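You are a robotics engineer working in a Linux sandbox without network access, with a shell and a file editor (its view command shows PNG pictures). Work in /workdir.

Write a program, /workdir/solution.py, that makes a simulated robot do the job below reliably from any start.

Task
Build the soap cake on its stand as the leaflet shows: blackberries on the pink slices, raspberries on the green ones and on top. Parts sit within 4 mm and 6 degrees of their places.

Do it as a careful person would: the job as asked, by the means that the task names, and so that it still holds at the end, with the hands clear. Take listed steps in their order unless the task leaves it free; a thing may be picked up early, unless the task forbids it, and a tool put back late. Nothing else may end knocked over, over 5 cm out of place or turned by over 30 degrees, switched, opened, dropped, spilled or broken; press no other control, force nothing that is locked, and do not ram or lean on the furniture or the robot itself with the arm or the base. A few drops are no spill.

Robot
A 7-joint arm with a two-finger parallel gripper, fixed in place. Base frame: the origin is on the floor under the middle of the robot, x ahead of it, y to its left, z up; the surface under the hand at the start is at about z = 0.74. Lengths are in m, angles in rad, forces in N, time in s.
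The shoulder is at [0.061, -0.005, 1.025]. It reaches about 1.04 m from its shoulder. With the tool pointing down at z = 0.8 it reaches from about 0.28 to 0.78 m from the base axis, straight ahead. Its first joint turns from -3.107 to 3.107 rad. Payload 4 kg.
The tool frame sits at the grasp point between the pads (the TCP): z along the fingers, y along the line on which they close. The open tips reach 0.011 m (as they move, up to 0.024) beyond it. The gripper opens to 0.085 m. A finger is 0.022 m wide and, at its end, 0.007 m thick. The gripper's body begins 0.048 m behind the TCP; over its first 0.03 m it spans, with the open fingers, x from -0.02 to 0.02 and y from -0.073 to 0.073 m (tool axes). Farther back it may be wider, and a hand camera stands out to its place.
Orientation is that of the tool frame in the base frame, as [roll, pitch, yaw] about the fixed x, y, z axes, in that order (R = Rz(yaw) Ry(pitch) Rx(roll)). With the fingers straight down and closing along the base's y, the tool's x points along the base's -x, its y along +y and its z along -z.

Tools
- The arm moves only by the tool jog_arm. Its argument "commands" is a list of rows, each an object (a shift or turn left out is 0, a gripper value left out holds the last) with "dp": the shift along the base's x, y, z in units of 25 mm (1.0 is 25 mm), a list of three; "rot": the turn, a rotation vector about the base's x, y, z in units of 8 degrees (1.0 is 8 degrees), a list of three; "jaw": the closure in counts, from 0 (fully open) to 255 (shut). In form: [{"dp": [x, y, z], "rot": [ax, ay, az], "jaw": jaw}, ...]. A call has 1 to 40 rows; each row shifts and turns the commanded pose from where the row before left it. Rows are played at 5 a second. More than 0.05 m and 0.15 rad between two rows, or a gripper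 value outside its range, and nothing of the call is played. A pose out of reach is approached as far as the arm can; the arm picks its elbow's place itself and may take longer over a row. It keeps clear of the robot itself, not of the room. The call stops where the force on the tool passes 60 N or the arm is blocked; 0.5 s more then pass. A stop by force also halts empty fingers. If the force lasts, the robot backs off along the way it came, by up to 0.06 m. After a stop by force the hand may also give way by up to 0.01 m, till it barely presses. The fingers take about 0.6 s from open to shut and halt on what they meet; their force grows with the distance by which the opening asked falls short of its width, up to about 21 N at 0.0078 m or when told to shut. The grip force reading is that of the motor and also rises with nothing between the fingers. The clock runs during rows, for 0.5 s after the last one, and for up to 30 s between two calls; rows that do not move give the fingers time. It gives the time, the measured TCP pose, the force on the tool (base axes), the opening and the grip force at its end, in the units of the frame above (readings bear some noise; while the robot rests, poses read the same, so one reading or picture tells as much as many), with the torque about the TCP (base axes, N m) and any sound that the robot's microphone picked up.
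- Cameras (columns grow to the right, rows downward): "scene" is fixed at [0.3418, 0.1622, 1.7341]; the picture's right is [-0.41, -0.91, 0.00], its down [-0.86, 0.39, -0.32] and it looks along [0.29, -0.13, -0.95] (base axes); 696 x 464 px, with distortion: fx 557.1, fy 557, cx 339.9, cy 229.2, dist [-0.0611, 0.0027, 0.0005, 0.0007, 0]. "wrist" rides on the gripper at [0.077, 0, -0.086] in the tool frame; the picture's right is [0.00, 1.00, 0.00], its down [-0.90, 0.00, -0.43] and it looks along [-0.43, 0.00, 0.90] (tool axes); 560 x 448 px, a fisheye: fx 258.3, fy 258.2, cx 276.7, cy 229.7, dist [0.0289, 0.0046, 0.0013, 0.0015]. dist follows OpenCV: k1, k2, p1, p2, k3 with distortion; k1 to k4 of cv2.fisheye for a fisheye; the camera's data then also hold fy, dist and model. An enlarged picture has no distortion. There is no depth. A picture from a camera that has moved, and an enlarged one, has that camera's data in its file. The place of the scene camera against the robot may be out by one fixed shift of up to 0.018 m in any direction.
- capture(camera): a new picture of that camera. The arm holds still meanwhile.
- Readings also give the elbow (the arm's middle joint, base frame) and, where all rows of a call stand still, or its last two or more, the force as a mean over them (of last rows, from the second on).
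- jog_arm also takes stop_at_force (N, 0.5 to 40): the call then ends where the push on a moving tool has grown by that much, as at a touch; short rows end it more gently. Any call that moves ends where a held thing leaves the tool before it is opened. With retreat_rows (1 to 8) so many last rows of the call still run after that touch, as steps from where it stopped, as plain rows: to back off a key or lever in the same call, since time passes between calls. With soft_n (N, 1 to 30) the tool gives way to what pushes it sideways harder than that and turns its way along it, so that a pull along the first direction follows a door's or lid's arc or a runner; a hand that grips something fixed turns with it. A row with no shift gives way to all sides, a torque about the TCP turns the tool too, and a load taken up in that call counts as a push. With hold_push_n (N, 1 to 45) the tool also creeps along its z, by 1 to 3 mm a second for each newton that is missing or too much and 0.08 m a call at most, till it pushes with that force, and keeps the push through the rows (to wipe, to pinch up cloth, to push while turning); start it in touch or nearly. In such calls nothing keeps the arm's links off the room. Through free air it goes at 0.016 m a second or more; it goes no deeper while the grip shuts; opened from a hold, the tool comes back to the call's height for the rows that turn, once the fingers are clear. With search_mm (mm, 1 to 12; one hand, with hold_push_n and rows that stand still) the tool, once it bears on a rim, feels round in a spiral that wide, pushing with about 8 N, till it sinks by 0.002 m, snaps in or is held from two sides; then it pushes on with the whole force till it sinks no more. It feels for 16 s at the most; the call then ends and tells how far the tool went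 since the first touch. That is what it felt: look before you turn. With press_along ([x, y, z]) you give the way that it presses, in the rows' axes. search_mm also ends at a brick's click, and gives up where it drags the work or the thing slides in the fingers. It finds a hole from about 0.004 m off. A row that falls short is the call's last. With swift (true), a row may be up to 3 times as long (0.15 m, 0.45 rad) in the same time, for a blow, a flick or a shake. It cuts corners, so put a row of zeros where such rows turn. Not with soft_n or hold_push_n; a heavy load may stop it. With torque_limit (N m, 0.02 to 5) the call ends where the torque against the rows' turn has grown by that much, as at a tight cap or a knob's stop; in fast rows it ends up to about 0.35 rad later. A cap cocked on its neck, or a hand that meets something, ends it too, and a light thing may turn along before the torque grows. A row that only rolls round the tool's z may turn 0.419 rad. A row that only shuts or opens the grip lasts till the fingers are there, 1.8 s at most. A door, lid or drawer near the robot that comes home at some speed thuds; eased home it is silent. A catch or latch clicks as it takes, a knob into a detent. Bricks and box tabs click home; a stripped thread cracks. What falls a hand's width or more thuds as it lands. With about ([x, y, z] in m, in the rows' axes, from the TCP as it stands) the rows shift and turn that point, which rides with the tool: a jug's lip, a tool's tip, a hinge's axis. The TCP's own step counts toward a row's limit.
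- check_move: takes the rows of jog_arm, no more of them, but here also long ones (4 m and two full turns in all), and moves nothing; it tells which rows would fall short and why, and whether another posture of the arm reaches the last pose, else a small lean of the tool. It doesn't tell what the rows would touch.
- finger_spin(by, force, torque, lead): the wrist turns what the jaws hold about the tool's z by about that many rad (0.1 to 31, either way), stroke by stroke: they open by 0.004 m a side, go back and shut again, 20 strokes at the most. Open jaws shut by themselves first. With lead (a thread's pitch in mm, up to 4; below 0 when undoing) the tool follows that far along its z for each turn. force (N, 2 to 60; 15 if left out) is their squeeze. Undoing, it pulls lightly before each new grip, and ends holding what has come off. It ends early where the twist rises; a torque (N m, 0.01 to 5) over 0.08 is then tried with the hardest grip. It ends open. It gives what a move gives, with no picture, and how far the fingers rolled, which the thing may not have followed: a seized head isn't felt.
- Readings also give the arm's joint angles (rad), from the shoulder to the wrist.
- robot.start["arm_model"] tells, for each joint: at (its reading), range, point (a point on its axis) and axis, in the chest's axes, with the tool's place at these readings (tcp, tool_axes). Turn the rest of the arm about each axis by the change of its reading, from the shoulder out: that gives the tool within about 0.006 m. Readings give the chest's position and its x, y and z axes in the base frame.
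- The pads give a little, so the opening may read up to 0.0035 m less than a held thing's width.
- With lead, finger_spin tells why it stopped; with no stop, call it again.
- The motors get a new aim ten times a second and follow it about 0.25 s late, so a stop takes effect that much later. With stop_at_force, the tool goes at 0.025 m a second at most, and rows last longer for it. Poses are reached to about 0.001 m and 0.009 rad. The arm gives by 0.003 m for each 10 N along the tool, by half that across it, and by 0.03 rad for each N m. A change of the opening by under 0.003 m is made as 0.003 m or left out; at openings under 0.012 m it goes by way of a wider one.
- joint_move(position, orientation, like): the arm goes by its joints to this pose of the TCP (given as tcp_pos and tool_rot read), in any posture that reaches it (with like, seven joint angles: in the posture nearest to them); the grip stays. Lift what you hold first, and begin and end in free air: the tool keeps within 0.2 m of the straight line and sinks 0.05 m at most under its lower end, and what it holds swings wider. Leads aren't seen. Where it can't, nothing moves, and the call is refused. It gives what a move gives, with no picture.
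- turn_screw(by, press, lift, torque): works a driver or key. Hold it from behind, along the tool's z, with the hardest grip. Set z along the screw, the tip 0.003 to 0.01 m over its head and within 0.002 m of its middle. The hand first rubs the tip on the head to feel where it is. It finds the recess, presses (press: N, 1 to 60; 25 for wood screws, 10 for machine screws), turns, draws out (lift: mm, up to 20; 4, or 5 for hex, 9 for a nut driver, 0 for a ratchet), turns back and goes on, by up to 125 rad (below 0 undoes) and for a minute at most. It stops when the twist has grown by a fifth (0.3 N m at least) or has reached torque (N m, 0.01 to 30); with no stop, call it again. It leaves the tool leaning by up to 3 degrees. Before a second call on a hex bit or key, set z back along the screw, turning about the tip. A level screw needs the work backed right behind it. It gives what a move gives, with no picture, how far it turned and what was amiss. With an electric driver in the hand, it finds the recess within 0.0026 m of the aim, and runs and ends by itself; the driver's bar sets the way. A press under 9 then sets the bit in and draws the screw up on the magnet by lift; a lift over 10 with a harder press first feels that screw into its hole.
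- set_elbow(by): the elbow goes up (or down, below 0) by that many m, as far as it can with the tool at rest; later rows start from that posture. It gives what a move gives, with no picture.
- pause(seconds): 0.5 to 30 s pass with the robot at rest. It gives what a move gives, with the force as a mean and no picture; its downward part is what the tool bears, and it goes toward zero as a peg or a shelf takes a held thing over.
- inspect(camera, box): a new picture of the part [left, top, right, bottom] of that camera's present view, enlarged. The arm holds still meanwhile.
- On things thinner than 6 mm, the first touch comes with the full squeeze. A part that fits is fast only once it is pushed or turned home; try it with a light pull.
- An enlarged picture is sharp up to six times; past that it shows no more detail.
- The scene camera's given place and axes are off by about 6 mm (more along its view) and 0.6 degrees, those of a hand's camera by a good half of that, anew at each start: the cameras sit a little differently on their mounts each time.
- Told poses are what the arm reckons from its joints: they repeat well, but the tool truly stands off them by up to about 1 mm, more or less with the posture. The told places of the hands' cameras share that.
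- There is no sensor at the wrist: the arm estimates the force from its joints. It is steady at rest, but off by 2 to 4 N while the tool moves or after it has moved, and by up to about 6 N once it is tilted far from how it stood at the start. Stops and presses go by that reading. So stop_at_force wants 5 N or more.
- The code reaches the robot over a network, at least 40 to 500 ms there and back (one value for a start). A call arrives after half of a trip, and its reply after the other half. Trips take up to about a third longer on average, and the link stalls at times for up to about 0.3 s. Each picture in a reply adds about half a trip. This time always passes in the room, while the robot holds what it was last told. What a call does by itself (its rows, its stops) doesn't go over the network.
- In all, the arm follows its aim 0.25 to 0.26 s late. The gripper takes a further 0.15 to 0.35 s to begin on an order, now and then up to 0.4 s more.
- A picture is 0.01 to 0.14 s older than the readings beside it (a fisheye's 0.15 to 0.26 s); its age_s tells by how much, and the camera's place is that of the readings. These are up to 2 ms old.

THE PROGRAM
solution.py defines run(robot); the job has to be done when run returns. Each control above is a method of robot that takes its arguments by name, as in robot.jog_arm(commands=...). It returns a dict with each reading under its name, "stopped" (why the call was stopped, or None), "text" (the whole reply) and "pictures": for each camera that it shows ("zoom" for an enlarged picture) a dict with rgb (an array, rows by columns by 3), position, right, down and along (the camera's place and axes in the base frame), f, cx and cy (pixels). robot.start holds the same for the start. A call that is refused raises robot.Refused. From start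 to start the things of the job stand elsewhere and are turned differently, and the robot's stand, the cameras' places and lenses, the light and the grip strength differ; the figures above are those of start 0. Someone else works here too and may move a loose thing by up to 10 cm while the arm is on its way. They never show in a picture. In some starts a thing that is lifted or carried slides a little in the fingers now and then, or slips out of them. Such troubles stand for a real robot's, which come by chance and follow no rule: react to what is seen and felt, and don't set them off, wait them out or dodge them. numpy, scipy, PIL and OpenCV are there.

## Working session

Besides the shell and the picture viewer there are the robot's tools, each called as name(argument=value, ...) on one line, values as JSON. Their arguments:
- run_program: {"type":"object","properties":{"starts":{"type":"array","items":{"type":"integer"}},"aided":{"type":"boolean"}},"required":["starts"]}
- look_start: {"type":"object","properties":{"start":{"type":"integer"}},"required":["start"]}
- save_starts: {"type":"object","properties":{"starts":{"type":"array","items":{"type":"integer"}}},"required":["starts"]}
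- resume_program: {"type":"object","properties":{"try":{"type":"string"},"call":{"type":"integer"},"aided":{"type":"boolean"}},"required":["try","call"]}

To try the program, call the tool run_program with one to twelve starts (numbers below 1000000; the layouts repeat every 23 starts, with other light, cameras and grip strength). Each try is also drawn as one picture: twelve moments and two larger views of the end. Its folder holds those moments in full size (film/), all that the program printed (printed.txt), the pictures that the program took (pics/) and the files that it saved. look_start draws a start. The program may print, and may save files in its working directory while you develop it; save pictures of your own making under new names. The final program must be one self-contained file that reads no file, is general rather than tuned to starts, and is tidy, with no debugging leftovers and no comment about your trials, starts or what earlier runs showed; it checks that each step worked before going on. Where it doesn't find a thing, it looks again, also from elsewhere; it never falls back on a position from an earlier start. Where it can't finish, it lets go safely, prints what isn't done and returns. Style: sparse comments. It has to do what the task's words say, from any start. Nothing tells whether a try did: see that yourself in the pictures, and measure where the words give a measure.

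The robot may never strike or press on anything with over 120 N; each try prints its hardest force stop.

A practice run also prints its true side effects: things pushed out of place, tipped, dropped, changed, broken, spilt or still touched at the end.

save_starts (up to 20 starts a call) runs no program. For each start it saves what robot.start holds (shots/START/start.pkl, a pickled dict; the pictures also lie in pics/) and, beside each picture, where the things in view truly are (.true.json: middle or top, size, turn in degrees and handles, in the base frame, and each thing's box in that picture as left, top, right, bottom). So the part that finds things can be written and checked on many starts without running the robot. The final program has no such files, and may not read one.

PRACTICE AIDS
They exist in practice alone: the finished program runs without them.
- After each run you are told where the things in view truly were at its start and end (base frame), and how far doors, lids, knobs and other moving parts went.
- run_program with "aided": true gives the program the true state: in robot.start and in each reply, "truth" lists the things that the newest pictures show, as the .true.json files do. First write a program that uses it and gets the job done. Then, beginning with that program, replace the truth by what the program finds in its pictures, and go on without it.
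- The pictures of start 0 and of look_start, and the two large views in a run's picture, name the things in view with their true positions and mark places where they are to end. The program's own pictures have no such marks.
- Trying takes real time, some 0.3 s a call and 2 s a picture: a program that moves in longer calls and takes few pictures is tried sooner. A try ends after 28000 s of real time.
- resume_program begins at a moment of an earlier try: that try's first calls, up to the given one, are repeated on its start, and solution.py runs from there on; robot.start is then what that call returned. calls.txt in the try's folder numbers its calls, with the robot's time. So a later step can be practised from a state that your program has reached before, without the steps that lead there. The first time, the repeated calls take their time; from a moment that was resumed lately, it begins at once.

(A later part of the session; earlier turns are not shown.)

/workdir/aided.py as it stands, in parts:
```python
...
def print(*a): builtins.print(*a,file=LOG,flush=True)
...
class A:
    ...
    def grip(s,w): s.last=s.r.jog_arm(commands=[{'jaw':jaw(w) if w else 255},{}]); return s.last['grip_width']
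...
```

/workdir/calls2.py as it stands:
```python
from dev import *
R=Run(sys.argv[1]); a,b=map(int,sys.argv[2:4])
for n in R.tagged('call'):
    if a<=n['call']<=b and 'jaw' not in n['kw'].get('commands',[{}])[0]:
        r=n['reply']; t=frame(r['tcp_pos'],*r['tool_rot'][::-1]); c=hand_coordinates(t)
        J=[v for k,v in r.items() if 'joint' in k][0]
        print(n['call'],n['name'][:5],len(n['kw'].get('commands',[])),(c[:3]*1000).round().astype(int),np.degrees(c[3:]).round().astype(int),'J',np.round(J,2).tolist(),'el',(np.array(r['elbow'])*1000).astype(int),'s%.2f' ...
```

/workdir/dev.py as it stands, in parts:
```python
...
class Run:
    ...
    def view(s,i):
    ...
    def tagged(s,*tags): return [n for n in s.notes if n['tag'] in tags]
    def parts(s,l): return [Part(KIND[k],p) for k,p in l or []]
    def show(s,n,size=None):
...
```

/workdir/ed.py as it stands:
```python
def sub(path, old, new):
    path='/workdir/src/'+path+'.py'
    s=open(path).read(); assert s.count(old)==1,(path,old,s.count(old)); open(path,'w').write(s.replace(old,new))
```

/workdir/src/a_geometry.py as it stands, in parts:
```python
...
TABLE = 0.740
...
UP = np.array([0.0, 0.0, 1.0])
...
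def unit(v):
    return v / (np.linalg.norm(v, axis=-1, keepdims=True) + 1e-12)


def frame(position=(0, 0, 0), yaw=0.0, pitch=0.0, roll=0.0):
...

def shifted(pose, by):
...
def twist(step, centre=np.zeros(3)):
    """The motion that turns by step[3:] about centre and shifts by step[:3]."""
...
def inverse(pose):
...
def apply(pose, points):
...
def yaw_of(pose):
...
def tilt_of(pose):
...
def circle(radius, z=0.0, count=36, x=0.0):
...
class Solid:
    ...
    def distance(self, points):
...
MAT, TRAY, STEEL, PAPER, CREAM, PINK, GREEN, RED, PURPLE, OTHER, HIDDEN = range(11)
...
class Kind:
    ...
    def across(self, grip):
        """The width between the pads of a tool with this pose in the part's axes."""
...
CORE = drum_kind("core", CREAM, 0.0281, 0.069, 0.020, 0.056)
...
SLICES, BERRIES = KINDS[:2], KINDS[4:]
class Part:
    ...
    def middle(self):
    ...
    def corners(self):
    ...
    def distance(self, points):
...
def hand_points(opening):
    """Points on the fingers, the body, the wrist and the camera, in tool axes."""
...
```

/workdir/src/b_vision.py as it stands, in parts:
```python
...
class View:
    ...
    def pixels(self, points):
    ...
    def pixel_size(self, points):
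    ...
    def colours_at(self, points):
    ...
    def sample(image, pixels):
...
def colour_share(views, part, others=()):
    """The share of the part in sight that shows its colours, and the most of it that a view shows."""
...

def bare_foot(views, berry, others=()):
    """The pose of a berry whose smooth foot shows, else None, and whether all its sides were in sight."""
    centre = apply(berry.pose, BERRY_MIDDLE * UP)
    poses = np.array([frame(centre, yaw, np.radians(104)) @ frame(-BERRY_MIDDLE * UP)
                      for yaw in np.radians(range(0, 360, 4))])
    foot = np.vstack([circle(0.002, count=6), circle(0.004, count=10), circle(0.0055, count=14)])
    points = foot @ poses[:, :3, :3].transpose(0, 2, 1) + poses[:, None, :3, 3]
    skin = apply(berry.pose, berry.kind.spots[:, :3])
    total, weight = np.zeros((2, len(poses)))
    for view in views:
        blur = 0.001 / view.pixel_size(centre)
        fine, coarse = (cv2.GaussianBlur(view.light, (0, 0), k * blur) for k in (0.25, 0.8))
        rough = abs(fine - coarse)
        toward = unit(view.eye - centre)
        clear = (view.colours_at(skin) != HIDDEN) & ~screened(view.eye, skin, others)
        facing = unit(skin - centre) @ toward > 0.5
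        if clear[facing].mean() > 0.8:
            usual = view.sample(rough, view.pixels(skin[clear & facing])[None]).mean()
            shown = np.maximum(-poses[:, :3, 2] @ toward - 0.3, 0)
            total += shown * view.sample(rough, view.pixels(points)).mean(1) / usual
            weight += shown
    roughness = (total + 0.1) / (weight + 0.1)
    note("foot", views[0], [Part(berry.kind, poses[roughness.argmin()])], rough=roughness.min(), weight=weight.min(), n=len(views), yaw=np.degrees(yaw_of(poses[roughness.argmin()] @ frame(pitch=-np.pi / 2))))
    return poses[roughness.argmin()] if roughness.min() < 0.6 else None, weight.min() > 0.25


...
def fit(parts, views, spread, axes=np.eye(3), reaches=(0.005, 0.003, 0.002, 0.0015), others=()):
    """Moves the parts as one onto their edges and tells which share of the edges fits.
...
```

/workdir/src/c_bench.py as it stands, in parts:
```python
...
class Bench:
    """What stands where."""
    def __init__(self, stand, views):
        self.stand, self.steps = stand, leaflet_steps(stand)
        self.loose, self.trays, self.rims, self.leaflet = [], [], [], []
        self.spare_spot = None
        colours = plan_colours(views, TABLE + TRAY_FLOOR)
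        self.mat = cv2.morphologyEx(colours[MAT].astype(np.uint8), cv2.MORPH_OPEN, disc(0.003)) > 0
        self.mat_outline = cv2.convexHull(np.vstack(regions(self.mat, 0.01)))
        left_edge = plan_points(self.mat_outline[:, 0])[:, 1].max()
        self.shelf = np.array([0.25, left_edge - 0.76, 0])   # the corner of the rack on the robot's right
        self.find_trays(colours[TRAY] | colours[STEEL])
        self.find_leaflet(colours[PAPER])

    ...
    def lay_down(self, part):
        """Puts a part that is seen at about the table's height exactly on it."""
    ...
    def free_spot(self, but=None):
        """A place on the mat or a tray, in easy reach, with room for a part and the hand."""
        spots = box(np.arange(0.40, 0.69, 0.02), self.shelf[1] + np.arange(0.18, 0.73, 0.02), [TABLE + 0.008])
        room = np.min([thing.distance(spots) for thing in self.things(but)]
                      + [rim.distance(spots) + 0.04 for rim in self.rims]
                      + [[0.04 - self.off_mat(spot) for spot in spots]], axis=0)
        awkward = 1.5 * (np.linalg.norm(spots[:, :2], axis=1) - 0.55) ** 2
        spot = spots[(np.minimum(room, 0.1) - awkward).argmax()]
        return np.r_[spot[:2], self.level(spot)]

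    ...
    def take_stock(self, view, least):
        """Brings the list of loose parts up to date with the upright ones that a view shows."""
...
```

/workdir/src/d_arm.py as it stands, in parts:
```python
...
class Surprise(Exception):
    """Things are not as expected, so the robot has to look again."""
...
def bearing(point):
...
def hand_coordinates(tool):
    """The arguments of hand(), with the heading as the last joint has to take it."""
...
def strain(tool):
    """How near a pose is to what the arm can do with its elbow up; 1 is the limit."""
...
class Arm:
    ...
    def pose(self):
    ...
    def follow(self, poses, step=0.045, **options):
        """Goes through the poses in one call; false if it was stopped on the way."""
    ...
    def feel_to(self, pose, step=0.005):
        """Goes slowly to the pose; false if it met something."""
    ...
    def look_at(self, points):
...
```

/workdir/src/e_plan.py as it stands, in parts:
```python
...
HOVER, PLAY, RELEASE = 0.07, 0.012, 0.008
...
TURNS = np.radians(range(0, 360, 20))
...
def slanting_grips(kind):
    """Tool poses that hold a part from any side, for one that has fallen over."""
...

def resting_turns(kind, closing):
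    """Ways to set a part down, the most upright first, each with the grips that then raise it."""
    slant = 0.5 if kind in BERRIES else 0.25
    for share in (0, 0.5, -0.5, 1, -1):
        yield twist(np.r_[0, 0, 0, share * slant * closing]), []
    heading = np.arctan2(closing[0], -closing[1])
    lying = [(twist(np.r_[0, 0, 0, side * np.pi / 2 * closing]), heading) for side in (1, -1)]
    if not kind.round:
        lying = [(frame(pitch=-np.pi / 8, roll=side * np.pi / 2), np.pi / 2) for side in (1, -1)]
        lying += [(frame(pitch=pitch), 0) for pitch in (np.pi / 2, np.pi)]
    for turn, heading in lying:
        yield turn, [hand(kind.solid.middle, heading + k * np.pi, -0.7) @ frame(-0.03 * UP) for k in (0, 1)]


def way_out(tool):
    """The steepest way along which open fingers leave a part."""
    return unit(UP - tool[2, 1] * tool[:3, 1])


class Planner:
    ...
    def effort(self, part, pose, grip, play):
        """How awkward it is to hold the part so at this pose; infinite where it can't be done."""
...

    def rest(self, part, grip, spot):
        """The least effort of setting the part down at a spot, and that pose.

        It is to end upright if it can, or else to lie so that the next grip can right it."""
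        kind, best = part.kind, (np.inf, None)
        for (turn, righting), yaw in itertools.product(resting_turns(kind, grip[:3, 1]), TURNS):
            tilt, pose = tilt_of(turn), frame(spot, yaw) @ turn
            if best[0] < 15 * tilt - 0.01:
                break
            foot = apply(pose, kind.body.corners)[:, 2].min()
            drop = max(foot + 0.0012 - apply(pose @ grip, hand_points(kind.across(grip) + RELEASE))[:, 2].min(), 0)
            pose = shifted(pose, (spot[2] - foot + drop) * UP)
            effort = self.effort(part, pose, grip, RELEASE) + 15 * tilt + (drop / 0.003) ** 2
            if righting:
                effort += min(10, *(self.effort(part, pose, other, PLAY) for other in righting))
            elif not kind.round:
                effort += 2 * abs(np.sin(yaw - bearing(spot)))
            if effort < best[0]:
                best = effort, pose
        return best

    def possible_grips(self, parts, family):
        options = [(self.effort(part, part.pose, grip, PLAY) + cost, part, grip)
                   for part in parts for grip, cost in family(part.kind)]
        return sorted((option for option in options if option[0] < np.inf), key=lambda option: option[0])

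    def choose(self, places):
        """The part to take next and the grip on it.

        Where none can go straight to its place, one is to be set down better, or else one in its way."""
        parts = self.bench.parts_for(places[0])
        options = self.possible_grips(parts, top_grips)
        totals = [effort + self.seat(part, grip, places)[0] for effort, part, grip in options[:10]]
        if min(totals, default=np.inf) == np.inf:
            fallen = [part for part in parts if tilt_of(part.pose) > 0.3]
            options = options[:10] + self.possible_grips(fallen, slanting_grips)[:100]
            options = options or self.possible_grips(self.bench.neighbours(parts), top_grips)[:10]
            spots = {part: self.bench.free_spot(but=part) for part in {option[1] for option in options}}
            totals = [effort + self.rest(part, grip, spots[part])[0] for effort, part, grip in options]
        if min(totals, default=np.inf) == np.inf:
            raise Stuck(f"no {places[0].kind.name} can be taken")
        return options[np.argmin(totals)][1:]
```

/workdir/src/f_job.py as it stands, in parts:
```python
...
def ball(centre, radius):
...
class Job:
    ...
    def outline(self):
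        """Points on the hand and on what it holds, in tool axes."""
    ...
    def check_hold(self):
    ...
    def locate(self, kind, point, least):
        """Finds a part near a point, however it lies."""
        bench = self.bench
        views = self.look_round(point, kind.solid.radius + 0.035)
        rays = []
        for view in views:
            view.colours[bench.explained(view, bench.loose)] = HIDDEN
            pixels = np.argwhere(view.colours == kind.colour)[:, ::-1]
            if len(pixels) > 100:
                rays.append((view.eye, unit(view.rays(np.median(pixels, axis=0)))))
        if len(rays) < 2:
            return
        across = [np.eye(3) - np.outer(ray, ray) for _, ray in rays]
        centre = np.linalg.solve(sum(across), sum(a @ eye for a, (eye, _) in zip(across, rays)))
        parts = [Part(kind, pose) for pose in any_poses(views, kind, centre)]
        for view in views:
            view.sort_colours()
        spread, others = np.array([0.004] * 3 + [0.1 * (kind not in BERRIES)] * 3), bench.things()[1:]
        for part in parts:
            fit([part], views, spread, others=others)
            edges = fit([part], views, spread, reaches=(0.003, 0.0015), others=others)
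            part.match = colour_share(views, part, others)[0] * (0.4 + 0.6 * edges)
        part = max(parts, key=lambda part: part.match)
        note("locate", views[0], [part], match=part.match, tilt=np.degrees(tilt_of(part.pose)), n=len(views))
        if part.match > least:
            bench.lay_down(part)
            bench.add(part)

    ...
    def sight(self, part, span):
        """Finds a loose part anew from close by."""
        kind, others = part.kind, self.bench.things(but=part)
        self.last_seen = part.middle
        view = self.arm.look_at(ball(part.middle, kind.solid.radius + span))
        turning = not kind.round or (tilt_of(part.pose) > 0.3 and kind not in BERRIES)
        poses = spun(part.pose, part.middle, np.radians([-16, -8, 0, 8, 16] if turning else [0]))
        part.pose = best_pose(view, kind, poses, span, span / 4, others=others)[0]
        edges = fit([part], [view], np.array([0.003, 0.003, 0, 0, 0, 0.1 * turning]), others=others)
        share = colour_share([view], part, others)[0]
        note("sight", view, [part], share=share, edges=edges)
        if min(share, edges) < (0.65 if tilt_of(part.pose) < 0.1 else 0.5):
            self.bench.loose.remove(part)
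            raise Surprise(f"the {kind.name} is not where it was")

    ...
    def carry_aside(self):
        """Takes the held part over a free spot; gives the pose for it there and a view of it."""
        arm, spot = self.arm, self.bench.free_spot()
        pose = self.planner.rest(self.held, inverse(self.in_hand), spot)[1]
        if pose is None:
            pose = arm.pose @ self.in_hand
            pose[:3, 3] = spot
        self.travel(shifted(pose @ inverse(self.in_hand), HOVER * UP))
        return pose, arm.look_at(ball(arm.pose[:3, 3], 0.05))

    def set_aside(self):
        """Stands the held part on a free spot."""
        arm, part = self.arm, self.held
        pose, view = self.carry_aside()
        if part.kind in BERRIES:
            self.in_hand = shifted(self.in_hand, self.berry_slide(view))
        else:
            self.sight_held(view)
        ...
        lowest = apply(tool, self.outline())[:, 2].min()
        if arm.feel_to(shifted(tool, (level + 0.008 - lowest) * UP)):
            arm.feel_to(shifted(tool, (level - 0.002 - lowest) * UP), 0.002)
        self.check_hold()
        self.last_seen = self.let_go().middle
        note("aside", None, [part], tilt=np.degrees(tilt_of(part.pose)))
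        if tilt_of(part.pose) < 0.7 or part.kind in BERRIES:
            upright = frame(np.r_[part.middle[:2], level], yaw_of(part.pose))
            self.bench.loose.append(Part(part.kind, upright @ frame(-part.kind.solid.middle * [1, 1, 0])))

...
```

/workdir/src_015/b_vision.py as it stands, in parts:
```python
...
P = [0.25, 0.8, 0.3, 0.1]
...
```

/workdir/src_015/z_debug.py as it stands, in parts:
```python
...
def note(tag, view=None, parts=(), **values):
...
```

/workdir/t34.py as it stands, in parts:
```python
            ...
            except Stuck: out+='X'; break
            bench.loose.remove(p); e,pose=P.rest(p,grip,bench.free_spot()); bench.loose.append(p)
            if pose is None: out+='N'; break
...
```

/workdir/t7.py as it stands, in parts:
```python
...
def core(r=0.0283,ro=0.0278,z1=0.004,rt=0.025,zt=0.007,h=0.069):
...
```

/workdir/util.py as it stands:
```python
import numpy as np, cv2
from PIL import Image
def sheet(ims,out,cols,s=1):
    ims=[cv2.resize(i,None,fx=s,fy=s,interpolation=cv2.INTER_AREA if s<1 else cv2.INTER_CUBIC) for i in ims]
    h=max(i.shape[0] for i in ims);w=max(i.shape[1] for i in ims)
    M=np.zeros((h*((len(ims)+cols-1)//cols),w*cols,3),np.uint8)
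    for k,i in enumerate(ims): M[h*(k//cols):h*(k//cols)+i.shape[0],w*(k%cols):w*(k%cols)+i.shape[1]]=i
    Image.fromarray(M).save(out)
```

run_program(starts=[2,7,4], aided=true)

```text
start 2: the program ran to its end; ended at 953 s after 427 calls; force stops 0; side effects: none; picture: runs/026_start2/film.png
truly, at the start (base frame, m): cake stand middle [0.598, 0.02, 0.766], turned -90.0 degrees; pink cake slice middle [0.504, 0.323, 0.771], turned 90.0 degrees; soap blackberry middle [0.694, 0.349, 0.754], turned -90.0 degrees; green cake slice middle [0.601, 0.323, 0.771], turned 90.0 degrees; big soap raspberry middle [0.694, 0.249, 0.754], turned -90.0 degrees; pink cake slice middle [0.475, -0.286, 0.771], turned -89.0 degrees; soap blackberry middle [0.694, 0.299, 0.754], turned -90.0 degrees; green cake slice middle [0.57, -0.187, 0.771], turned 91.0 degrees; big soap raspberry middle [0.694, 0.199, 0.754], turned -90.0 degrees; pink cake slice middle [0.572, -0.284, 0.771], turned -89.0 degrees; soap blackberry middle [0.662, -0.159, 0.754], turned -89.0 degrees; green cake slice middle [0.473, -0.189, 0.771], turned 91.0 degrees; big soap raspberry middle [0.664, -0.259, 0.754], turned -89.0 degrees; pink cake slice middle [0.601, 0.225, 0.771], turned -90.0 degrees; soap blackberry middle [0.663, -0.209, 0.754], turned -89.0 degrees; green cake slice middle [0.504, 0.225, 0.771], turned -90.0 degrees
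truly, at the end (base frame, m): cake stand middle [0.598, 0.02, 0.766], turned -90.0 degrees; pink cake slice middle [0.504, 0.323, 0.771], turned 90.0 degrees; soap blackberry middle [0.694, 0.349, 0.754], turned -90.0 degrees; green cake slice middle [0.601, 0.323, 0.771], turned 90.0 degrees; big soap raspberry middle [0.694, 0.249, 0.754], turned -90.0 degrees; pink cake slice middle [0.475, -0.286, 0.771], turned -89.0 degrees; soap blackberry middle [0.694, 0.299, 0.754], turned -90.0 degrees; green cake slice middle [0.354, 0.388, 0.766], turned 34.0 degrees; big soap raspberry middle [0.694, 0.199, 0.754], turned -90.0 degrees; pink cake slice middle [0.572, -0.284, 0.771], turned -89.0 degrees; soap blackberry middle [0.662, -0.159, 0.754], turned -89.0 degrees; green cake slice middle [0.473, -0.189, 0.771], turned 91.0 degrees; big soap raspberry middle [0.664, -0.259, 0.754], turned -89.0 degrees; pink cake slice middle [0.654, 0.02, 0.813], turned 1.0 degrees; soap blackberry middle [0.663, -0.209, 0.754], turned -89.0 degrees; green cake slice middle [0.505, 0.224, 0.771], turned -90.0 degrees
Looking again: the green slice slipped out of the fingers.
Looking again: the arm could not follow.
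Looking again: the arm could not follow.
Looking again: the arm could not follow.

start 7: the program ran to its end; ended at 1596 s after 686 calls; force stops 0; side effects: none; picture: runs/026_start7/film.png
truly, at the start (base frame, m): cake stand middle [0.547, 0.036, 0.766], turned -95.0 degrees; pink cake slice middle [0.534, 0.314, 0.771], turned 90.0 degrees; soap blackberry middle [0.724, 0.34, 0.754], turned -90.0 degrees; green cake slice middle [0.631, 0.314, 0.771], turned 90.0 degrees; big soap raspberry middle [0.724, 0.24, 0.754], turned -90.0 degrees; pink cake slice middle [0.445, -0.328, 0.771], turned -66.0 degrees; soap blackberry middle [0.724, 0.29, 0.754], turned -90.0 degrees; green cake slice middle [0.494, -0.199, 0.771], turned 114.0 degrees; big soap raspberry middle [0.724, 0.19, 0.754], turned -90.0 degrees; pink cake slice middle [0.534, -0.288, 0.771], turned -66.0 degrees; soap blackberry middle [0.568, -0.137, 0.754], turned -66.0 degrees; green cake slice middle [0.405, -0.239, 0.771], turned 114.0 degrees; big soap raspberry middle [0.609, -0.228, 0.754], turned -66.0 degrees; pink cake slice middle [0.631, 0.216, 0.771], turned -90.0 degrees; soap blackberry middle [0.588, -0.183, 0.754], turned -66.0 degrees; green cake slice middle [0.534, 0.216, 0.771], turned -90.0 degrees
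truly, at the end (base frame, m): cake stand middle [0.547, 0.036, 0.766], turned -95.0 degrees; pink cake slice middle [0.534, 0.314, 0.771], turned 90.0 degrees; soap blackberry middle [0.724, 0.34, 0.754], turned -90.0 degrees; green cake slice middle [0.631, 0.314, 0.771], turned 90.0 degrees; big soap raspberry middle [0.724, 0.24, 0.754], turned -90.0 degrees; pink cake slice middle [0.445, -0.328, 0.771], turned -66.0 degrees; soap blackberry middle [0.724, 0.29, 0.754], turned -90.0 degrees; green cake slice middle [0.494, -0.199, 0.771], turned 114.0 degrees; big soap raspberry middle [0.724, 0.19, 0.754], turned -90.0 degrees; pink cake slice middle [0.534, -0.288, 0.771], turned -66.0 degrees; soap blackberry middle [0.568, -0.137, 0.754], turned -66.0 degrees; green cake slice middle [0.405, -0.239, 0.771], turned 114.0 degrees; big soap raspberry middle [0.609, -0.228, 0.754], turned -66.0 degrees; pink cake slice middle [0.603, 0.031, 0.813], turned -5.0 degrees; soap blackberry middle [0.588, -0.183, 0.754], turned -66.0 degrees; green cake slice middle [0.403, 0.275, 0.766], turned -145.0 degrees
Looking again: the tier is not where it was.
Looking again: the tier is not where it was.
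Looking again: the tier is not where it was.
Looking again: the tier is not where it was.
Looking again: the core is not where it was.
Looking again: the core is not where it was.
Looking again: the core is not where it was.
Looking again: the core is not where it was.
Looking again: the fingers met something.

start 4: the program ran to its end; ended at 784 s after 356 calls; force stops 0; side effects: none; picture: runs/026_start4/film.png
truly, at the start (base frame, m): cake stand middle [0.558, 0.027, 0.766], turned -93.0 degrees; pink cake slice middle [0.51, 0.302, 0.771], turned 96.0 degrees; soap blackberry middle [0.696, 0.346, 0.754], turned -84.0 degrees; green cake slice middle [0.606, 0.311, 0.771], turned 96.0 degrees; big soap raspberry middle [0.706, 0.247, 0.754], turned -84.0 degrees; pink cake slice middle [0.471, -0.26, 0.771], turned -100.0 degrees; soap blackberry middle [0.701, 0.296, 0.754], turned -84.0 degrees; green cake slice middle [0.583, -0.181, 0.771], turned 80.0 degrees; big soap raspberry middle [0.711, 0.197, 0.754], turned -84.0 degrees; pink cake slice middle [0.566, -0.277, 0.771], turned -100.0 degrees; soap blackberry middle [0.679, -0.172, 0.754], turned -100.0 degrees; green cake slice middle [0.488, -0.164, 0.771], turned 80.0 degrees; big soap raspberry middle [0.662, -0.27, 0.754], turned -100.0 degrees; pink cake slice middle [0.616, 0.214, 0.771], turned -84.0 degrees; soap blackberry middle [0.671, -0.221, 0.754], turned -100.0 degrees; green cake slice middle [0.519, 0.205, 0.771], turned -84.0 degrees
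truly, at the end (base frame, m): cake stand middle [0.558, 0.027, 0.766], turned -93.0 degrees; pink cake slice middle [0.51, 0.302, 0.771], turned 96.0 degrees; soap blackberry middle [0.696, 0.346, 0.754], turned -84.0 degrees; green cake slice middle [0.606, 0.311, 0.771], turned 96.0 degrees; big soap raspberry middle [0.706, 0.247, 0.754], turned -84.0 degrees; pink cake slice middle [0.471, -0.26, 0.771], turned -100.0 degrees; soap blackberry middle [0.701, 0.296, 0.754], turned -84.0 degrees; green cake slice middle [0.562, 0.083, 0.813], turned 87.0 degrees; big soap raspberry middle [0.711, 0.197, 0.754], turned -84.0 degrees; pink cake slice middle [0.566, -0.277, 0.771], turned -100.0 degrees; soap blackberry middle [0.679, -0.172, 0.754], turned -100.0 degrees; green cake slice middle [0.488, -0.164, 0.771], turned 80.0 degrees; big soap raspberry middle [0.662, -0.27, 0.754], turned -100.0 degrees; pink cake slice middle [0.614, 0.023, 0.813], turned -3.0 degrees; soap blackberry middle [0.671, -0.221, 0.754], turned -100.0 degrees; green cake slice middle [0.519, 0.205, 0.771], turned -84.0 degrees
Looking again: the tier slipped out of the fingers.
Looking again: the core is not where it was.
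Looking again: the core is not where it was.
Looking again: the core is not where it was.
Looking again: the core is not where it was.
```

```bash
cd /workdir && cat > tl.sh <<'E'
#!/bin/bash
for r in "$@"; do echo == $r; grep -E "TEST|RESULT|truth|locate|surprise|stuck|aside|gripped|bad grip|STOP|Error" runs/$r/log.txt | sed -e 's/stopped in row.*got//' -e 's/  */ /g' -e 's/slack=\[[^]]*\]//' -e 's/ n=3//' -e 's/\.[0-9],/,/g' -e 's/\(STOP\).*/\1/' -e 's/ \(pink\|green\) slice//' -e 's/surprise why=/!/' -e 's/gripped opening=/G /' | cut -c1-75 | tr '\n' '|' | sed 's/|c[0-9]* TEST/\nTEST/g'; echo; done
E
chmod +x tl.sh; ./tl.sh 026_start{2,7,4}
```

```text
== 026_start2
c23 TEST kind=pink slice corner=False|c32 G 0.0524  lean=0|c37 truth c=[421.0 253.0 760.0] tilt=90 yaw=-158.00 name=pink cake slice|c50 locate v15 [421, 253, 760.2] match=0.91 tilt=90.31|c61 G 0.0545  lean=1.57|c67 aside [400, 256, 759.3] tilt=90.09|c81 locate v23 [401, 256, 760.2] match=0.90 tilt=90.30|c93 G 0.0524  lean=1.31|c102 aside [401, 280, 770.2] tilt=6.75|c111 G 0.0524  lean=0|c123 RESULT kind=pink slice ok=True placed=True
TEST kind=green slice corner=True|c133 G 0.0605  lean=0|c140 truth c=[366.0 309.0 766.0] tilt=90 yaw=51.00 name=green cake slice|c153 locate v40 [365, 308, 766.0] match=0.90 tilt=90.00|c163 G 0.0545  lean=1.57|c164 STOP|c164 !the slipped out of the fingers|c178 locate v47 [368, 306, 766.4] match=0.90 tilt=89.97|c188 G 0.0545  lean=1.57|c194 aside [387, 306, 766.0] tilt=89.91|c207 locate v55 [386, 306, 766.0] match=0.91 tilt=89.99|c217 G 0.0545  lean=1.57|c223 aside [386, 307, 765.9] tilt=89.91|c236 locate v63 [385, 305, 766.2] match=0.91 tilt=90.03|c246 G 0.0545  lean=1.57|c253 aside [386, 306, 766.8] tilt=90.08|c267 locate v71 [346, 393, 713.6] match=0.64 tilt=75.45|c283 !the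 arm could not follow|c289 !the arm could not follow|c295 !the arm could not follow|c295 RESULT kind=green slice ok=False placed=False
TEST kind=tier corner=False|c303 G 0.0389  lean=0.15|c322 locate v79 tier [405, 249, 759.8] match=0.94 tilt=92.95|c335 G 0.0389  lean=1.05|c341 STOP|c343 aside tier [400, 283, 788.9] tilt=1.01|c354 G 0.0373  lean=1.49e-08|c362 RESULT kind=tier ok=True placed=True
TEST kind=core corner=False|c371 G 0.0552  lean=0.15|c390 locate v96 core [348, 301, 768.4] match=0.92 tilt=89.05|c400 G 0.0552  lean=0.75|c408 aside core [400, 283, 778.3] tilt=0.66|c419 G 0.0559  lean=1.49e-08|c427 RESULT kind=core ok=True placed=True|
== 026_start7
c23 TEST kind=pink slice corner=False|c32 G 0.0525  lean=0|c37 truth c=[367.0 324.0 760.0] tilt=90 yaw=42.00 name=pink cake slice|c51 locate v15 [367, 324, 759.8] match=0.92 tilt=89.91|c60 G 0.0525  lean=1.05|c70 aside [399, 303, 767.4] tilt=0.33|c79 G 0.0525  lean=0|c90 RESULT kind=pink slice ok=True placed=True
TEST kind=green slice corner=True|c99 G 0.0604  lean=0|c104 truth c=[423.0 267.0 766.0] tilt=90 yaw=-148.00 name=green cake slice|c119 locate v32 [423, 266, 766.6] match=0.83 tilt=90.59|c129 G 0.0545  lean=1.57|c135 aside [414, 279, 766.4] tilt=89.73|c148 locate v40 [412, 279, 765.9] match=0.90 tilt=90.08|c158 G 0.0545  lean=1.57|c164 aside [413, 279, 766.0] tilt=89.98|c178 locate v48 [413, 280, 765.9] match=0.89 tilt=90.01|c188 G 0.0545  lean=1.57|c194 aside [413, 280, 766.0] tilt=90.09|c207 locate v56 [414, 281, 766.1] match=0.88 tilt=90.00|c217 G 0.0545  lean=1.57|c223 aside [414, 279, 766.0] tilt=90.03|c237 locate v64 [415, 280, 766.1] match=0.89 tilt=90.09|c247 G 0.0545  lean=1.57|c253 aside [413, 279, 765.9] tilt=90.20|c266 locate v72 [411, 279, 765.7] match=0.89 tilt=90.17|c277 G 0.0545  lean=1.57|c283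 aside [414, 279, 766.1] tilt=89.92|c283 RESULT kind=green slice ok=False placed=False
TEST kind=tier corner=False|c293 G 0.0373  lean=0|c298 truth c=[416.0 279.0 766.0] tilt=90 yaw=-149.00 name=green cake slice|c311 locate v84 tier [382, 337, 758.6] match=0.85 tilt=89.21|c323 G 0.0389  lean=0.52|c329 STOP|c331 aside tier [399, 306, 812.6] tilt=0.84|c336 !the tier is not where it was|c350 locate v93 tier [399, 324, 758.6] match=0.73 tilt=93.17|c359 G 0.0383  lean=1.05|c366 STOP|c368 aside tier [400, 303, 811.9] tilt=2.87|c373 !the tier is not where it was|c388 locate v102 tier [443, 364, 758.7] match=0.86 tilt=89.49|c401 G 0.0383  lean=0.52|c408 STOP|c410 aside tier [400, 303, 809.8] tilt=2.05|c414 !the tier is not where it was|c427 locate v111 tier [429, 380, 758.3] match=0.80 tilt=88.14|c440 G 0.0383  lean=0.52|c446 STOP|c448 aside tier [400, 305, 812.8] tilt=1.01|c452 !the tier is not where it was|c452 RESULT kind=tier ok=False placed=False
TEST kind=core corner=False|c460 G 0.0561  lean=0.15|c466 truth c=[404.0 277.0 766.0] tilt=90 yaw=27.00 name=green cake slice|c482 locate v124 core [461, 353, 766.7] match=0.61 tilt=81.34|c488 !the core is not where it was|c504 locate v129 core [461, 340, 767.8] match=0.95 tilt=90.41|c518 G 0.0561  lean=1.05|c524 STOP|c526 aside core [399, 304, 830.2] tilt=0.51|c531 !the core is not where it was|c547 locate v138 core [426, 381, 767.6] match=0.58 tilt=88.37|c557 locate v141 core [592, 368, 744.5] match=0.18 tilt=75.59|c567 locate v144 core [421, 377, 767.8] match=0.88 tilt=89.73|c578 G 0.0551  lean=1.05|c583 STOP|c585 aside core [400, 302, 830.3] tilt=0.42|c590 !the core is not where it was|c604 locate v153 core [408, 363, 768.3] match=0.94 tilt=90.69|c615 G 0.0561  lean=1.05|c621 STOP|c623 aside core [400, 302, 830.9] tilt=0.38|c627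 !the core is not where it was|c641 locate v162 core [401, 381, 768.1] match=0.67 tilt=90.13|c649 STOP|c650 !the fingers met something|c665 locate v168 core [401, 383, 767.6] match=0.91 tilt=89.99|c678 G 0.0551  lean=1.05|c678 RESULT kind=core ok=False placed=False|c684 STOP|c686 aside core [400, 302, 831.7] tilt=0.24|
== 026_start4
c23 TEST kind=pink slice corner=False|c32 G 0.0523  lean=0|c37 truth c=[378.0 276.0 760.0] tilt=90 yaw=23.00 name=pink cake slice|c49 locate v15 [378, 276, 760.0] match=0.93 tilt=90.00|c60 G 0.0523  lean=1.05|c70 aside [400, 245, 767.2] tilt=0.06909|c79 G 0.0523  lean=0|c89 RESULT kind=pink slice ok=True placed=True
TEST kind=green slice corner=True|c96 !the is not where it was|c108 G 0.0523  lean=0|c117 RESULT kind=green slice ok=True placed=True
TEST kind=tier corner=False|c125 G 0.0384  lean=0.15|c143 locate v40 tier [411, 216, 759.0] match=0.93 tilt=93.42|c155 G 0.0384  lean=1.05|c160 STOP|c162 aside tier [399, 245, 760.5] tilt=0.35|c174 G 0.0379  lean=1.49e-08|c177 STOP|c177 !the tier slipped out of the fingers|c189 G 0.0372  lean=1.49e-08|c198 RESULT kind=tier ok=True placed=True
TEST kind=core corner=False|c207 G 0.0552  lean=0.15|c223 locate v61 core [436, 231, 772.8] match=0.88 tilt=96.91|c228 !the core is not where it was|c242 locate v66 core [434, 232, 772.8] match=0.69 tilt=79.50|c249 !the core is not where it was|c262 locate v72 core [437, 231, 773.4] match=0.95 tilt=79.14|c269 !the core is not where it was|c283 locate v78 core [431, 234, 765.5] match=0.58 tilt=61.63|c295 locate v81 core [438, 231, 773.0] match=0.95 tilt=79.48|c302 !the core is not where it was|c317 locate v87 core [435, 231, 772.9] match=0.93 tilt=99.75|c327 G 0.0559  lean=0.79|c336 aside core [400, 246, 776.1] tilt=0.58|c346 G 0.0559  lean=1.49e-08|c356 RESULT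 kind=core ok=True placed=True|
```

```bash
cd /workdir && python calls2.py 026_start2 268 284 | cut -c1-130; grep "sight.*core" runs/026_start4/log.txt | cut -c1-90 | head -12; python - <<'E'
from dev import *
R=Run('026_start4'); N=[n for n in R.tagged('sight','locate','measure') if n['call']>210]
L=[n for n in N if n['tag']=='locate']; S=[n for n in N if n['tag']=='sight']
ims=[R.show(n,320) for n in [L[0],L[2],L[-1],S[0],N[-1]]]
R=Run('026_start2'); n=[n for n in R.tagged('locate') if n['view']==71][0]
for k in (70,71,72,73): m=dict(n); m['view']=k; ims.append(R.show(m,320))
ims.append(R.show([n for n in R.tagged('held') if n['call']<253][-1],320))
cv2.imwrite('v.png',np.vstack([np.hstack(ims[:5]),np.hstack(ims[5:10])])[...,::-1])
E
```

```text
269 set_e 0 [399 303 858] [158   0   0] J [0.44, 0.61, -0.43, 1.75, 0.32, 0.85, 1.74] el [ 276   96 1372] s0.70
270 jog_a 7 [388 309 856] [134   0   0] J [0.53, 0.59, -0.32, 1.76, 0.24, 0.83, 1.38] el [ 263  112 1376] s0.55
271 set_e 0 [388 309 856] [135   0   0] J [0.77, 0.56, 0.03, 1.77, -0.03, 0.82, 1.62] el [ 224  151 1381] s0.55
272 jog_a 6 [363 324 850] [88  0  0] J [0.99, 0.56, 0.26, 1.8, -0.19, 0.81, 0.9] el [ 187  186 1380] s0.43
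273 jog_a 6 [341 337 844] [43  0  0] J [1.18, 0.58, 0.45, 1.84, -0.34, 0.79, 0.19] el [ 154  213 1374] s0.48
274 set_e 0 [341 337 844] [43  0  0] J [1.09, 0.56, 0.31, 1.84, -0.23, 0.77, 0.09] el [ 169  197 1379] s0.48
275 jog_a 6 [316 353 841] [-3  0  0] J [1.29, 0.59, 0.51, 1.85, -0.39, 0.8, -0.63] el [ 132  227 1372] s0.49
276 set_e 0 [316 352 842] [-3  0  0] J [1.18, 0.57, 0.36, 1.85, -0.28, 0.78, -0.74] el [ 152  210 1377] s0.48
277 jog_a 6 [293 365 844] [-50   0   0] J [1.39, 0.6, 0.57, 1.86, -0.43, 0.82, -1.46] el [ 109  234 1371] s0.64
278 set_e 0 [293 365 844] [-49   0   0] J [1.28, 0.57, 0.41, 1.85, -0.31, 0.78, -1.57] el [ 130  218 1378] s0.64
279 jog_a 6 [273 377 832] [-87   0   0] J [1.45, 0.62, 0.58, 1.87, -0.46, 0.8, -2.14] el [  96  246 1364] s0.89
280 set_e 0 [274 377 832] [-87   0   0] J [1.38, 0.6, 0.47, 1.86, -0.38, 0.77, -2.22] el [ 112  234 1370] s0.89
281 jog_a 6 [273 377 848] [-88   5  28] J [2.0, 0.71, 0.89, 2.01, -0.07, 0.55, -2.72] el [ -49  255 1341] s0.94
282 jog_a 6 [273 377 849] [-88   5  28] J [2.0, 0.71, 0.89, 2.0, -0.07, 0.55, -2.72] el [ -49  255 1341] s0.94
283 joint 0 [ 500    0 1050] [0 0 0] J [-0.16, 0.33, -0.22, 1.45, 0.07, 1.36, -0.06] el [ 192  -26 1423] s0.26
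284 jog_a 7 [ 460   67 1024] [-15   0   0] J [-0.0, 0.27, -0.22, 1.63, 0.06, 1.25, -0.49] el [ 169   -6 1431] s0.15
c202 sight v56 core [719.7, 20.5, 778.0] share=0.99 edges=0.92
c204 sight v57 core [719.6, 20.6, 778.0] share=0.98 edges=0.94
c206 sight v58 core [719.4, 20.6, 778.0] share=0.94 edges=0.90
c228 sight v64 core [444.5, 228.3, 771.5] share=0.99 edges=0.47
c247 sight v69 core [438.1, 230.7, 774.2] share=0.96 edges=0.93
c249 sight v70 core [438.1, 230.7, 774.2] share=0.50 edges=0
c267 sight v75 core [439.8, 230.1, 774.4] share=0.97 edges=0.92
c269 sight v76 core [439.8, 230.1, 774.4] share=0.50 edges=0
c300 sight v84 core [440.2, 230.0, 774.1] share=0.96 edges=0.88
c302 sight v85 core [440.2, 230.0, 774.1] share=0.50 edges=0
c322 sight v90 core [441.9, 229.3, 772.9] share=0.99 edges=0.56
c324 sight v91 core [441.3, 229.6, 772.9] share=0.98 edges=0.72
```

View /workdir/v.png

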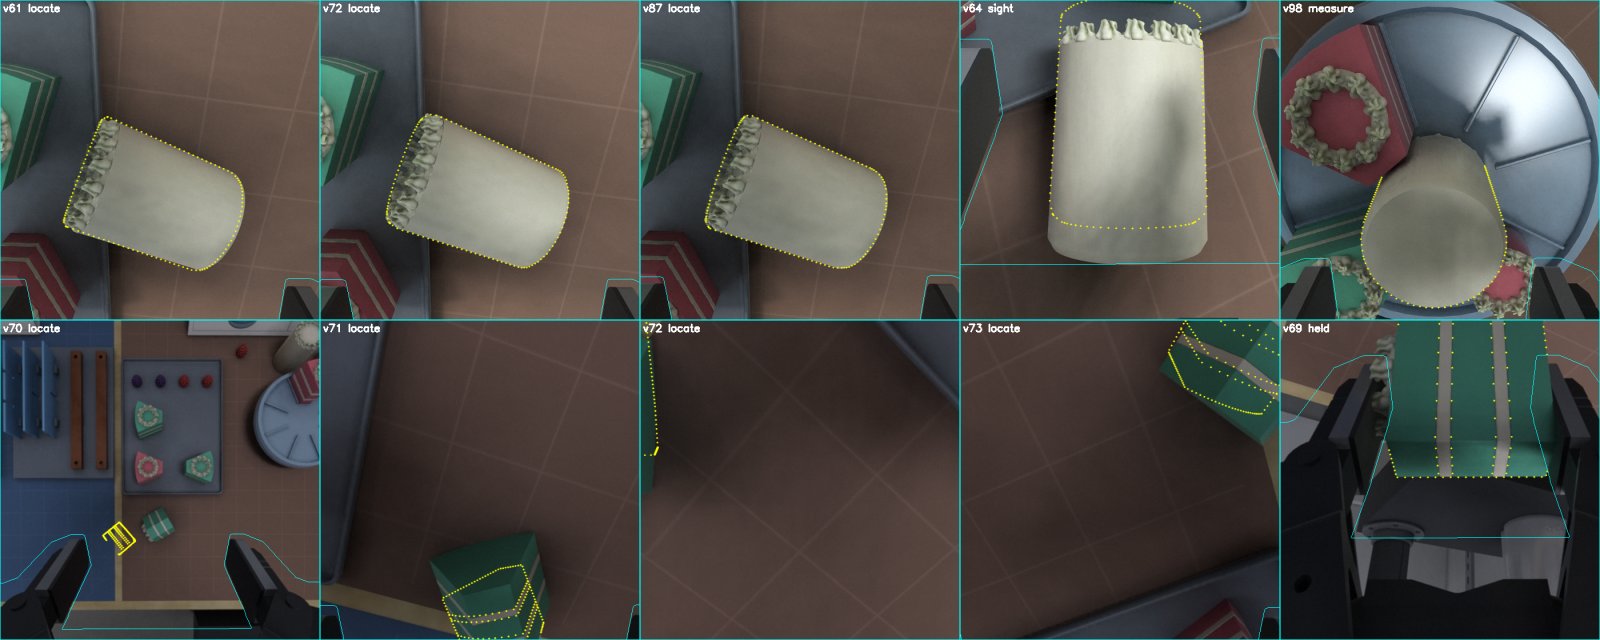

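```bash
cd /workdir && cat > t35.py <<'E'
from dev import *
import types
def bench_at(R,n):
    V=[R.view(i) for i in range(5)]
    bench=Bench(R.parts(R.tagged('calibrated')[0]['parts'])[0],V)
    for v in V: bench.take_stock(v,0.6)
    return bench,Planner(bench,types.SimpleNamespace(camera=R.cam,snags=[]))
if __name__=='__main__':
    R=Run('026_start7'); n=[n for n in R.tagged('locate') if n['view']==48][0]; bench,P=bench_at(R,n)
    part=R.parts(n['parts'])[0]; bench.lay_down(part); bench.loose=[p for p in bench.loose if np.linalg.norm(p.middle[:2]-[0.58,0.216])>0.07]+[part]
    O=P.possible_grips([part],slanting_grips); spot=bench.free_spot(but=part); print(spot,len(O))
    for e,p,g in O[:14]:
        r=P.rest(part,g,spot); print('%.1f'%e,part.kind.across(g),int(np.degrees(np.arccos(-g[2,2]))),'%.1f'%r[0],r[1] is not None and int(np.degrees(tilt_of(r[1]))))
    for g,c in slanting_grips(part.kind):
        t=part.pose@g
        if c==5 and t[2,2]<-0.3 and g[2,2]<-0.3: print(np.degrees(hand_coordinates(t)[3:]),'%.2f'%strain(t),P.effort(part,part.pose,g,PLAY),apply(t,hand_points(0.072))[:,2].min())
E
python t35.py
```

```text
[0.4 0.3 0.7] 2
8.2 0.054 90 25.3 89
8.5 0.054 89 25.8 89
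[-66.2 -59.8  -7.3] 0.63 inf 0.7081164343808918
[-63.5 -44.9  -5.2] 0.57 inf 0.7413426516696103
[-62.  -29.9  -4.3] 0.47 inf 0.7431398007267925
[118.   29.9   4.3] 0.80 inf 0.7431398007267925
[116.5  44.9   5.2] 0.88 inf 0.7426099124468399
[113.8  59.8   7.3] 0.93 inf 0.7419194225517786
```

```bash
cd /workdir && cat > e1.py <<'E'
from ed import sub
s=open('src/e_plan.py').read()
a=s.index('def resting_turns'); b=s.index('def way_out')
s=s[:a]+'''def lying_turns(kind):
    """The ways in which a part can lie."""
    turns = [frame(pitch=np.pi / 2)]
    if not kind.round:
        turns += [frame(pitch=-np.pi / 8, roll=side * np.pi / 2) for side in (1, -1)] + [frame(pitch=np.pi)]
    return turns


'''+s[b:]
a=s.index('    def rest(self'); b=s.index('    def possible_grips')
s=s[:a]+'''    def lying_poses(self, part, spot):
        """Poses in which the part can lie at a spot, each with the effort of raising it from there."""
        kind, poses = part.kind, []
        for turn in lying_turns(kind):
            grips = [grip for grip, _ in slanting_grips(kind) if max(grip[2, 2], (turn @ grip)[2, 2]) < -0.6
                     and not (kind.round and abs((turn @ grip)[2, 1]) > 0.1)]
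            for yaw in TURNS:
                pose = frame(spot - apply(turn, kind.body.corners)[:, 2].min() * UP, yaw) @ turn
                poses.append((pose, min([self.effort(part, pose, grip, PLAY) for grip in grips] + [20])))
        return poses

    def rest(self, part, grip, spot, lying):
        """The least effort of setting the part down at a spot, and that pose.

        It is to end upright if it can, or else to lie so that the next grip can raise it."""
        kind, closing = part.kind, grip[:3, 1]
        tilts = np.array([0, 0.5, -0.5, 1, -1]) * (0.5 if kind in BERRIES else 0.25)
        options = [(frame(spot, yaw) @ twist(np.r_[0, 0, 0, tilt * closing]), 15 * abs(tilt))
                   for tilt, yaw in itertools.product(tilts, TURNS)]
        rolls = np.arctan2(closing[0], closing[1]) + np.array([0, np.pi]) if kind.round else [0]
        options += [(pose @ frame(yaw=roll), 20 + raising) for pose, raising in lying for roll in rolls]
        best = np.inf, None
        for pose, cost in sorted(options, key=lambda option: option[1]):
            if best[0] < cost:
                break
            foot = apply(pose, kind.body.corners)[:, 2].min()
            tips = apply(pose @ grip, hand_points(kind.across(grip) + RELEASE))[:, 2].min()
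            drop = max(foot + 0.0012 - tips, 0)
            pose = shifted(pose, (spot[2] - foot + drop) * UP)
            effort = self.effort(part, pose, grip, RELEASE) + cost + (drop / 0.003) ** 2
            if not kind.round and cost < 20:
                effort += 2 * abs(np.sin(yaw_of(pose) - bearing(spot)))
            if effort < best[0]:
                best = effort, pose
        return best

'''+s[b:]
s=s.replace('''            totals = [effort + self.rest(part, grip, spots[part])[0] for effort, part, grip in options]''','''            lying = {part: self.lying_poses(part, spot) for part, spot in spots.items()}
            totals = [effort + self.rest(part, grip, spots[part], lying[part])[0] for effort, part, grip in options]''')
open('src/e_plan.py','w').write(s)
sub('f_job','''        arm, spot = self.arm, self.bench.free_spot()
        pose = self.planner.rest(self.held, inverse(self.in_hand), spot)[1]
''','''        arm, planner, spot = self.arm, self.planner, self.bench.free_spot()
        pose = planner.rest(self.held, inverse(self.in_hand), spot, planner.lying_poses(self.held, spot))[1]
''')
sub('f_job','''        if arm.feel_to(shifted(tool, (level + 0.008 - lowest) * UP)):
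            arm.feel_to(shifted(tool, (level - 0.002 - lowest) * UP), 0.002)
        self.check_hold()
''','''        if arm.feel_to(shifted(tool, (level + 0.008 - lowest) * UP)):
            arm.feel_to(shifted(tool, (level - 0.002 - lowest) * UP), 0.002)
        self.check_hold()
        if apply(arm.pose, self.outline())[:, 2].min() > level + 0.012:
            self.bench.taken_spots.append(pose[:3, 3])
            arm.follow([shifted(arm.pose, 0.04 * UP)] * 2, 0.015)
            raise Surprise("the free spot is taken")
''')
sub('c_bench','''        self.spare_spot = None
''','''        self.spare_spot, self.taken_spots = None, []
''')
sub('c_bench','''                      + [rim.distance(spots) + 0.04 for rim in self.rims]
''','''                      + [rim.distance(spots) + 0.04 for rim in self.rims]
                      + [np.linalg.norm(spots - spot, axis=1) - 0.04 for spot in self.taken_spots]
''')
sub('f_job','''        view = self.arm.look_at(ball(part.middle, kind.solid.radius + span))
''','''        view = self.arm.look_at(ball(part.middle, kind.solid.radius + span))
        if colour_share([view], part, others)[1] < 0.2:
            return
''')
sub('f_job','''            part.match = colour_share(views, part, others)[0] * (0.4 + 0.6 * edges)
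        part = max(parts, key=lambda part: part.match)
''','''            framed = np.mean([colour_share([view], part)[1] for view in views])
            part.match = colour_share(views, part, others)[0] * (0.4 + 0.6 * edges) * min(framed + 0.2, 1)
        part = max(parts, key=lambda part: part.match)
        if kind is CORE:
            part.pose = piped_end_up(views, part)
            fit([part], views, spread, others=others)
''')
sub('f_job','''        if part.match > least:
            bench.lay_down(part)''','''        if part.match > least and part.corners[:, 2].min() > TABLE - 0.008:
            bench.lay_down(part)''')
sub('b_vision','''def bare_foot(views''','''def roughness(view, point):
    """The fine detail in a view, at the scale that things have at the point."""
    blur = 0.001 / view.pixel_size(point)
    fine, coarse = (cv2.GaussianBlur(view.light, (0, 0), k * blur) for k in (0.25, 0.8))
    return abs(fine - coarse)


def piped_end_up(views, core):
    """The core's pose or the reverse of it, whichever puts its top where the rough piping shows."""
    poses = [core.pose, core.pose @ frame(CORE.height * UP, roll=np.pi)]
    piping, outward = circle(0.025, CORE.height - 0.003), unit(circle(1) + 0.5 * UP)
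    total, weight = np.zeros((2, 2))
    for view in views:
        rough = roughness(view, core.middle)
        for k, pose in enumerate(poses):
            points = apply(pose, piping)
            shown = (outward @ pose[:3, :3].T * unit(view.eye - points)).sum(1) > 0.4
            shown &= view.colours_at(points) != HIDDEN
            total[k] += view.sample(rough, view.pixels(points)[None])[0] @ shown
            weight[k] += shown.sum()
    note("piping", rough=total / (weight + 1e-9) * 1000, weight=weight)
    return poses[((total + 0.02) / (weight + 1)).argmax()]


def bare_foot(views''')
sub('b_vision','''        blur = 0.001 / view.pixel_size(centre)
        fine, coarse = (cv2.GaussianBlur(view.light, (0, 0), k * blur) for k in (0.25, 0.8))
        rough = abs(fine - coarse)
        toward = unit(view.eye - centre)
''','''        rough, toward = roughness(view, centre), unit(view.eye - centre)
''')
s=open('src/b_vision.py').read()
s=s.replace('    roughness = (total + 0.1)','    relative = (total + 0.1)').replace('roughness.argmin()','relative.argmin()').replace('roughness.min()','relative.min()')
open('src/b_vision.py','w').write(s)
E
python e1.py; sed -i 's/P.rest(p,grip,bench.free_spot())/P.rest(p,grip,bench.free_spot(),P.lying_poses(p,bench.free_spot()))/' t34.py
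cat > t36.py <<'E'
from dev import *
import dev
dev.note=lambda tag,**k: print('  ',{a:np.round(b,1).tolist() for a,b in k.items()},end=' ')
for run in ('025_start2','025_start7','026_start2','026_start7','026_start4'):
    R=Run(run)
    for n in R.tagged('locate'):
        if n['parts'][0][0]=='core' and n['values']['match']>0.65:
            p=R.parts(n['parts'])[0]; V=[R.view(n['view']+k) for k in range(3)]
            print(run,n['view'],round(n['values']['tilt']),end=''); print('flip' if piped_end_up(V,p) is not p.pose else 'keep')
R=Run('024_start1'); n=[n for n in R.tagged('measure') if n['parts'][0][0]=='core' and n['values']['n']==3][0]; piped_end_up([R.view(n['view']+k) for k in range(3)],R.parts(n['parts'])[0])
R=Run('026_start4'); n=R.tagged('measure')[-1]; piped_end_up([R.view(n['view'])],R.parts(n['parts'])[0])
E
python t36.py; echo; python t34.py 024_start1 10 flank back "slice top" > o1.txt & python t34.py 024_start1 8 tier core berry "tier top" > o2.txt; wait; cat o1.txt o2.txt
```

```text
025_start2 77 90   {'rough': [17.6, 4.2], 'weight': [32.0, 28.0]} keep
025_start7 57 88   {'rough': [2.0, 40.0], 'weight': [33.0, 27.0]} flip
025_start7 64 81   {'rough': [1.9, 160.3], 'weight': [32.0, 27.0]} flip
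025_start7 71 86   {'rough': [1.8, 134.0], 'weight': [30.0, 31.0]} flip
026_start2 96 89   {'rough': [16.0, 3.5], 'weight': [30.0, 26.0]} keep
026_start7 129 90   {'rough': [15.1, 2.3], 'weight': [27.0, 31.0]} keep
026_start7 144 90   {'rough': [39.6, 2.8], 'weight': [35.0, 5.0]} keep
026_start7 153 91   {'rough': [13.0, 2.6], 'weight': [29.0, 27.0]} keep
026_start7 162 90   {'rough': [1.6, 118.0], 'weight': [29.0, 27.0]} flip
026_start7 168 90   {'rough': [2.0, 74.3], 'weight': [29.0, 28.0]} flip
026_start4 61 97   {'rough': [2.3, 103.8], 'weight': [26.0, 31.0]} flip
026_start4 66 80   {'rough': [3.1, 129.3], 'weight': [34.0, 20.0]} flip
026_start4 72 79   {'rough': [15.8, 3.3], 'weight': [32.0, 21.0]} keep
026_start4 81 79   {'rough': [34.5, 0.0], 'weight': [38.0, 0.0]} keep
026_start4 87 100   {'rough': [2.8, 94.3], 'weight': [24.0, 32.0]} flip
   {'rough': [46.7, 0.0], 'weight': [45.0, 0.0]}    {'rough': [10.1, 0.0], 'weight': [14.0, 0.0]} 
flank {'lU': 5, 'U': 5} 28s
back {'lU': 7, 'U': 3} 27s
slice top {'lU': 6, 'llU': 2, 'X[55 -9]': 1, 'nX[66 -6]': 1} 50s
tier {'U': 5, 'X[67 -1]': 1, 'nU': 1, 'lU': 1} 27s
core {'U': 6, 'X[68  8]': 1, 'lU': 1} 26s
berry {'lU': 1, 'U': 6, 'X[ 55 -11]': 1} 19s
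tier top {'lU': 8} 62s
```

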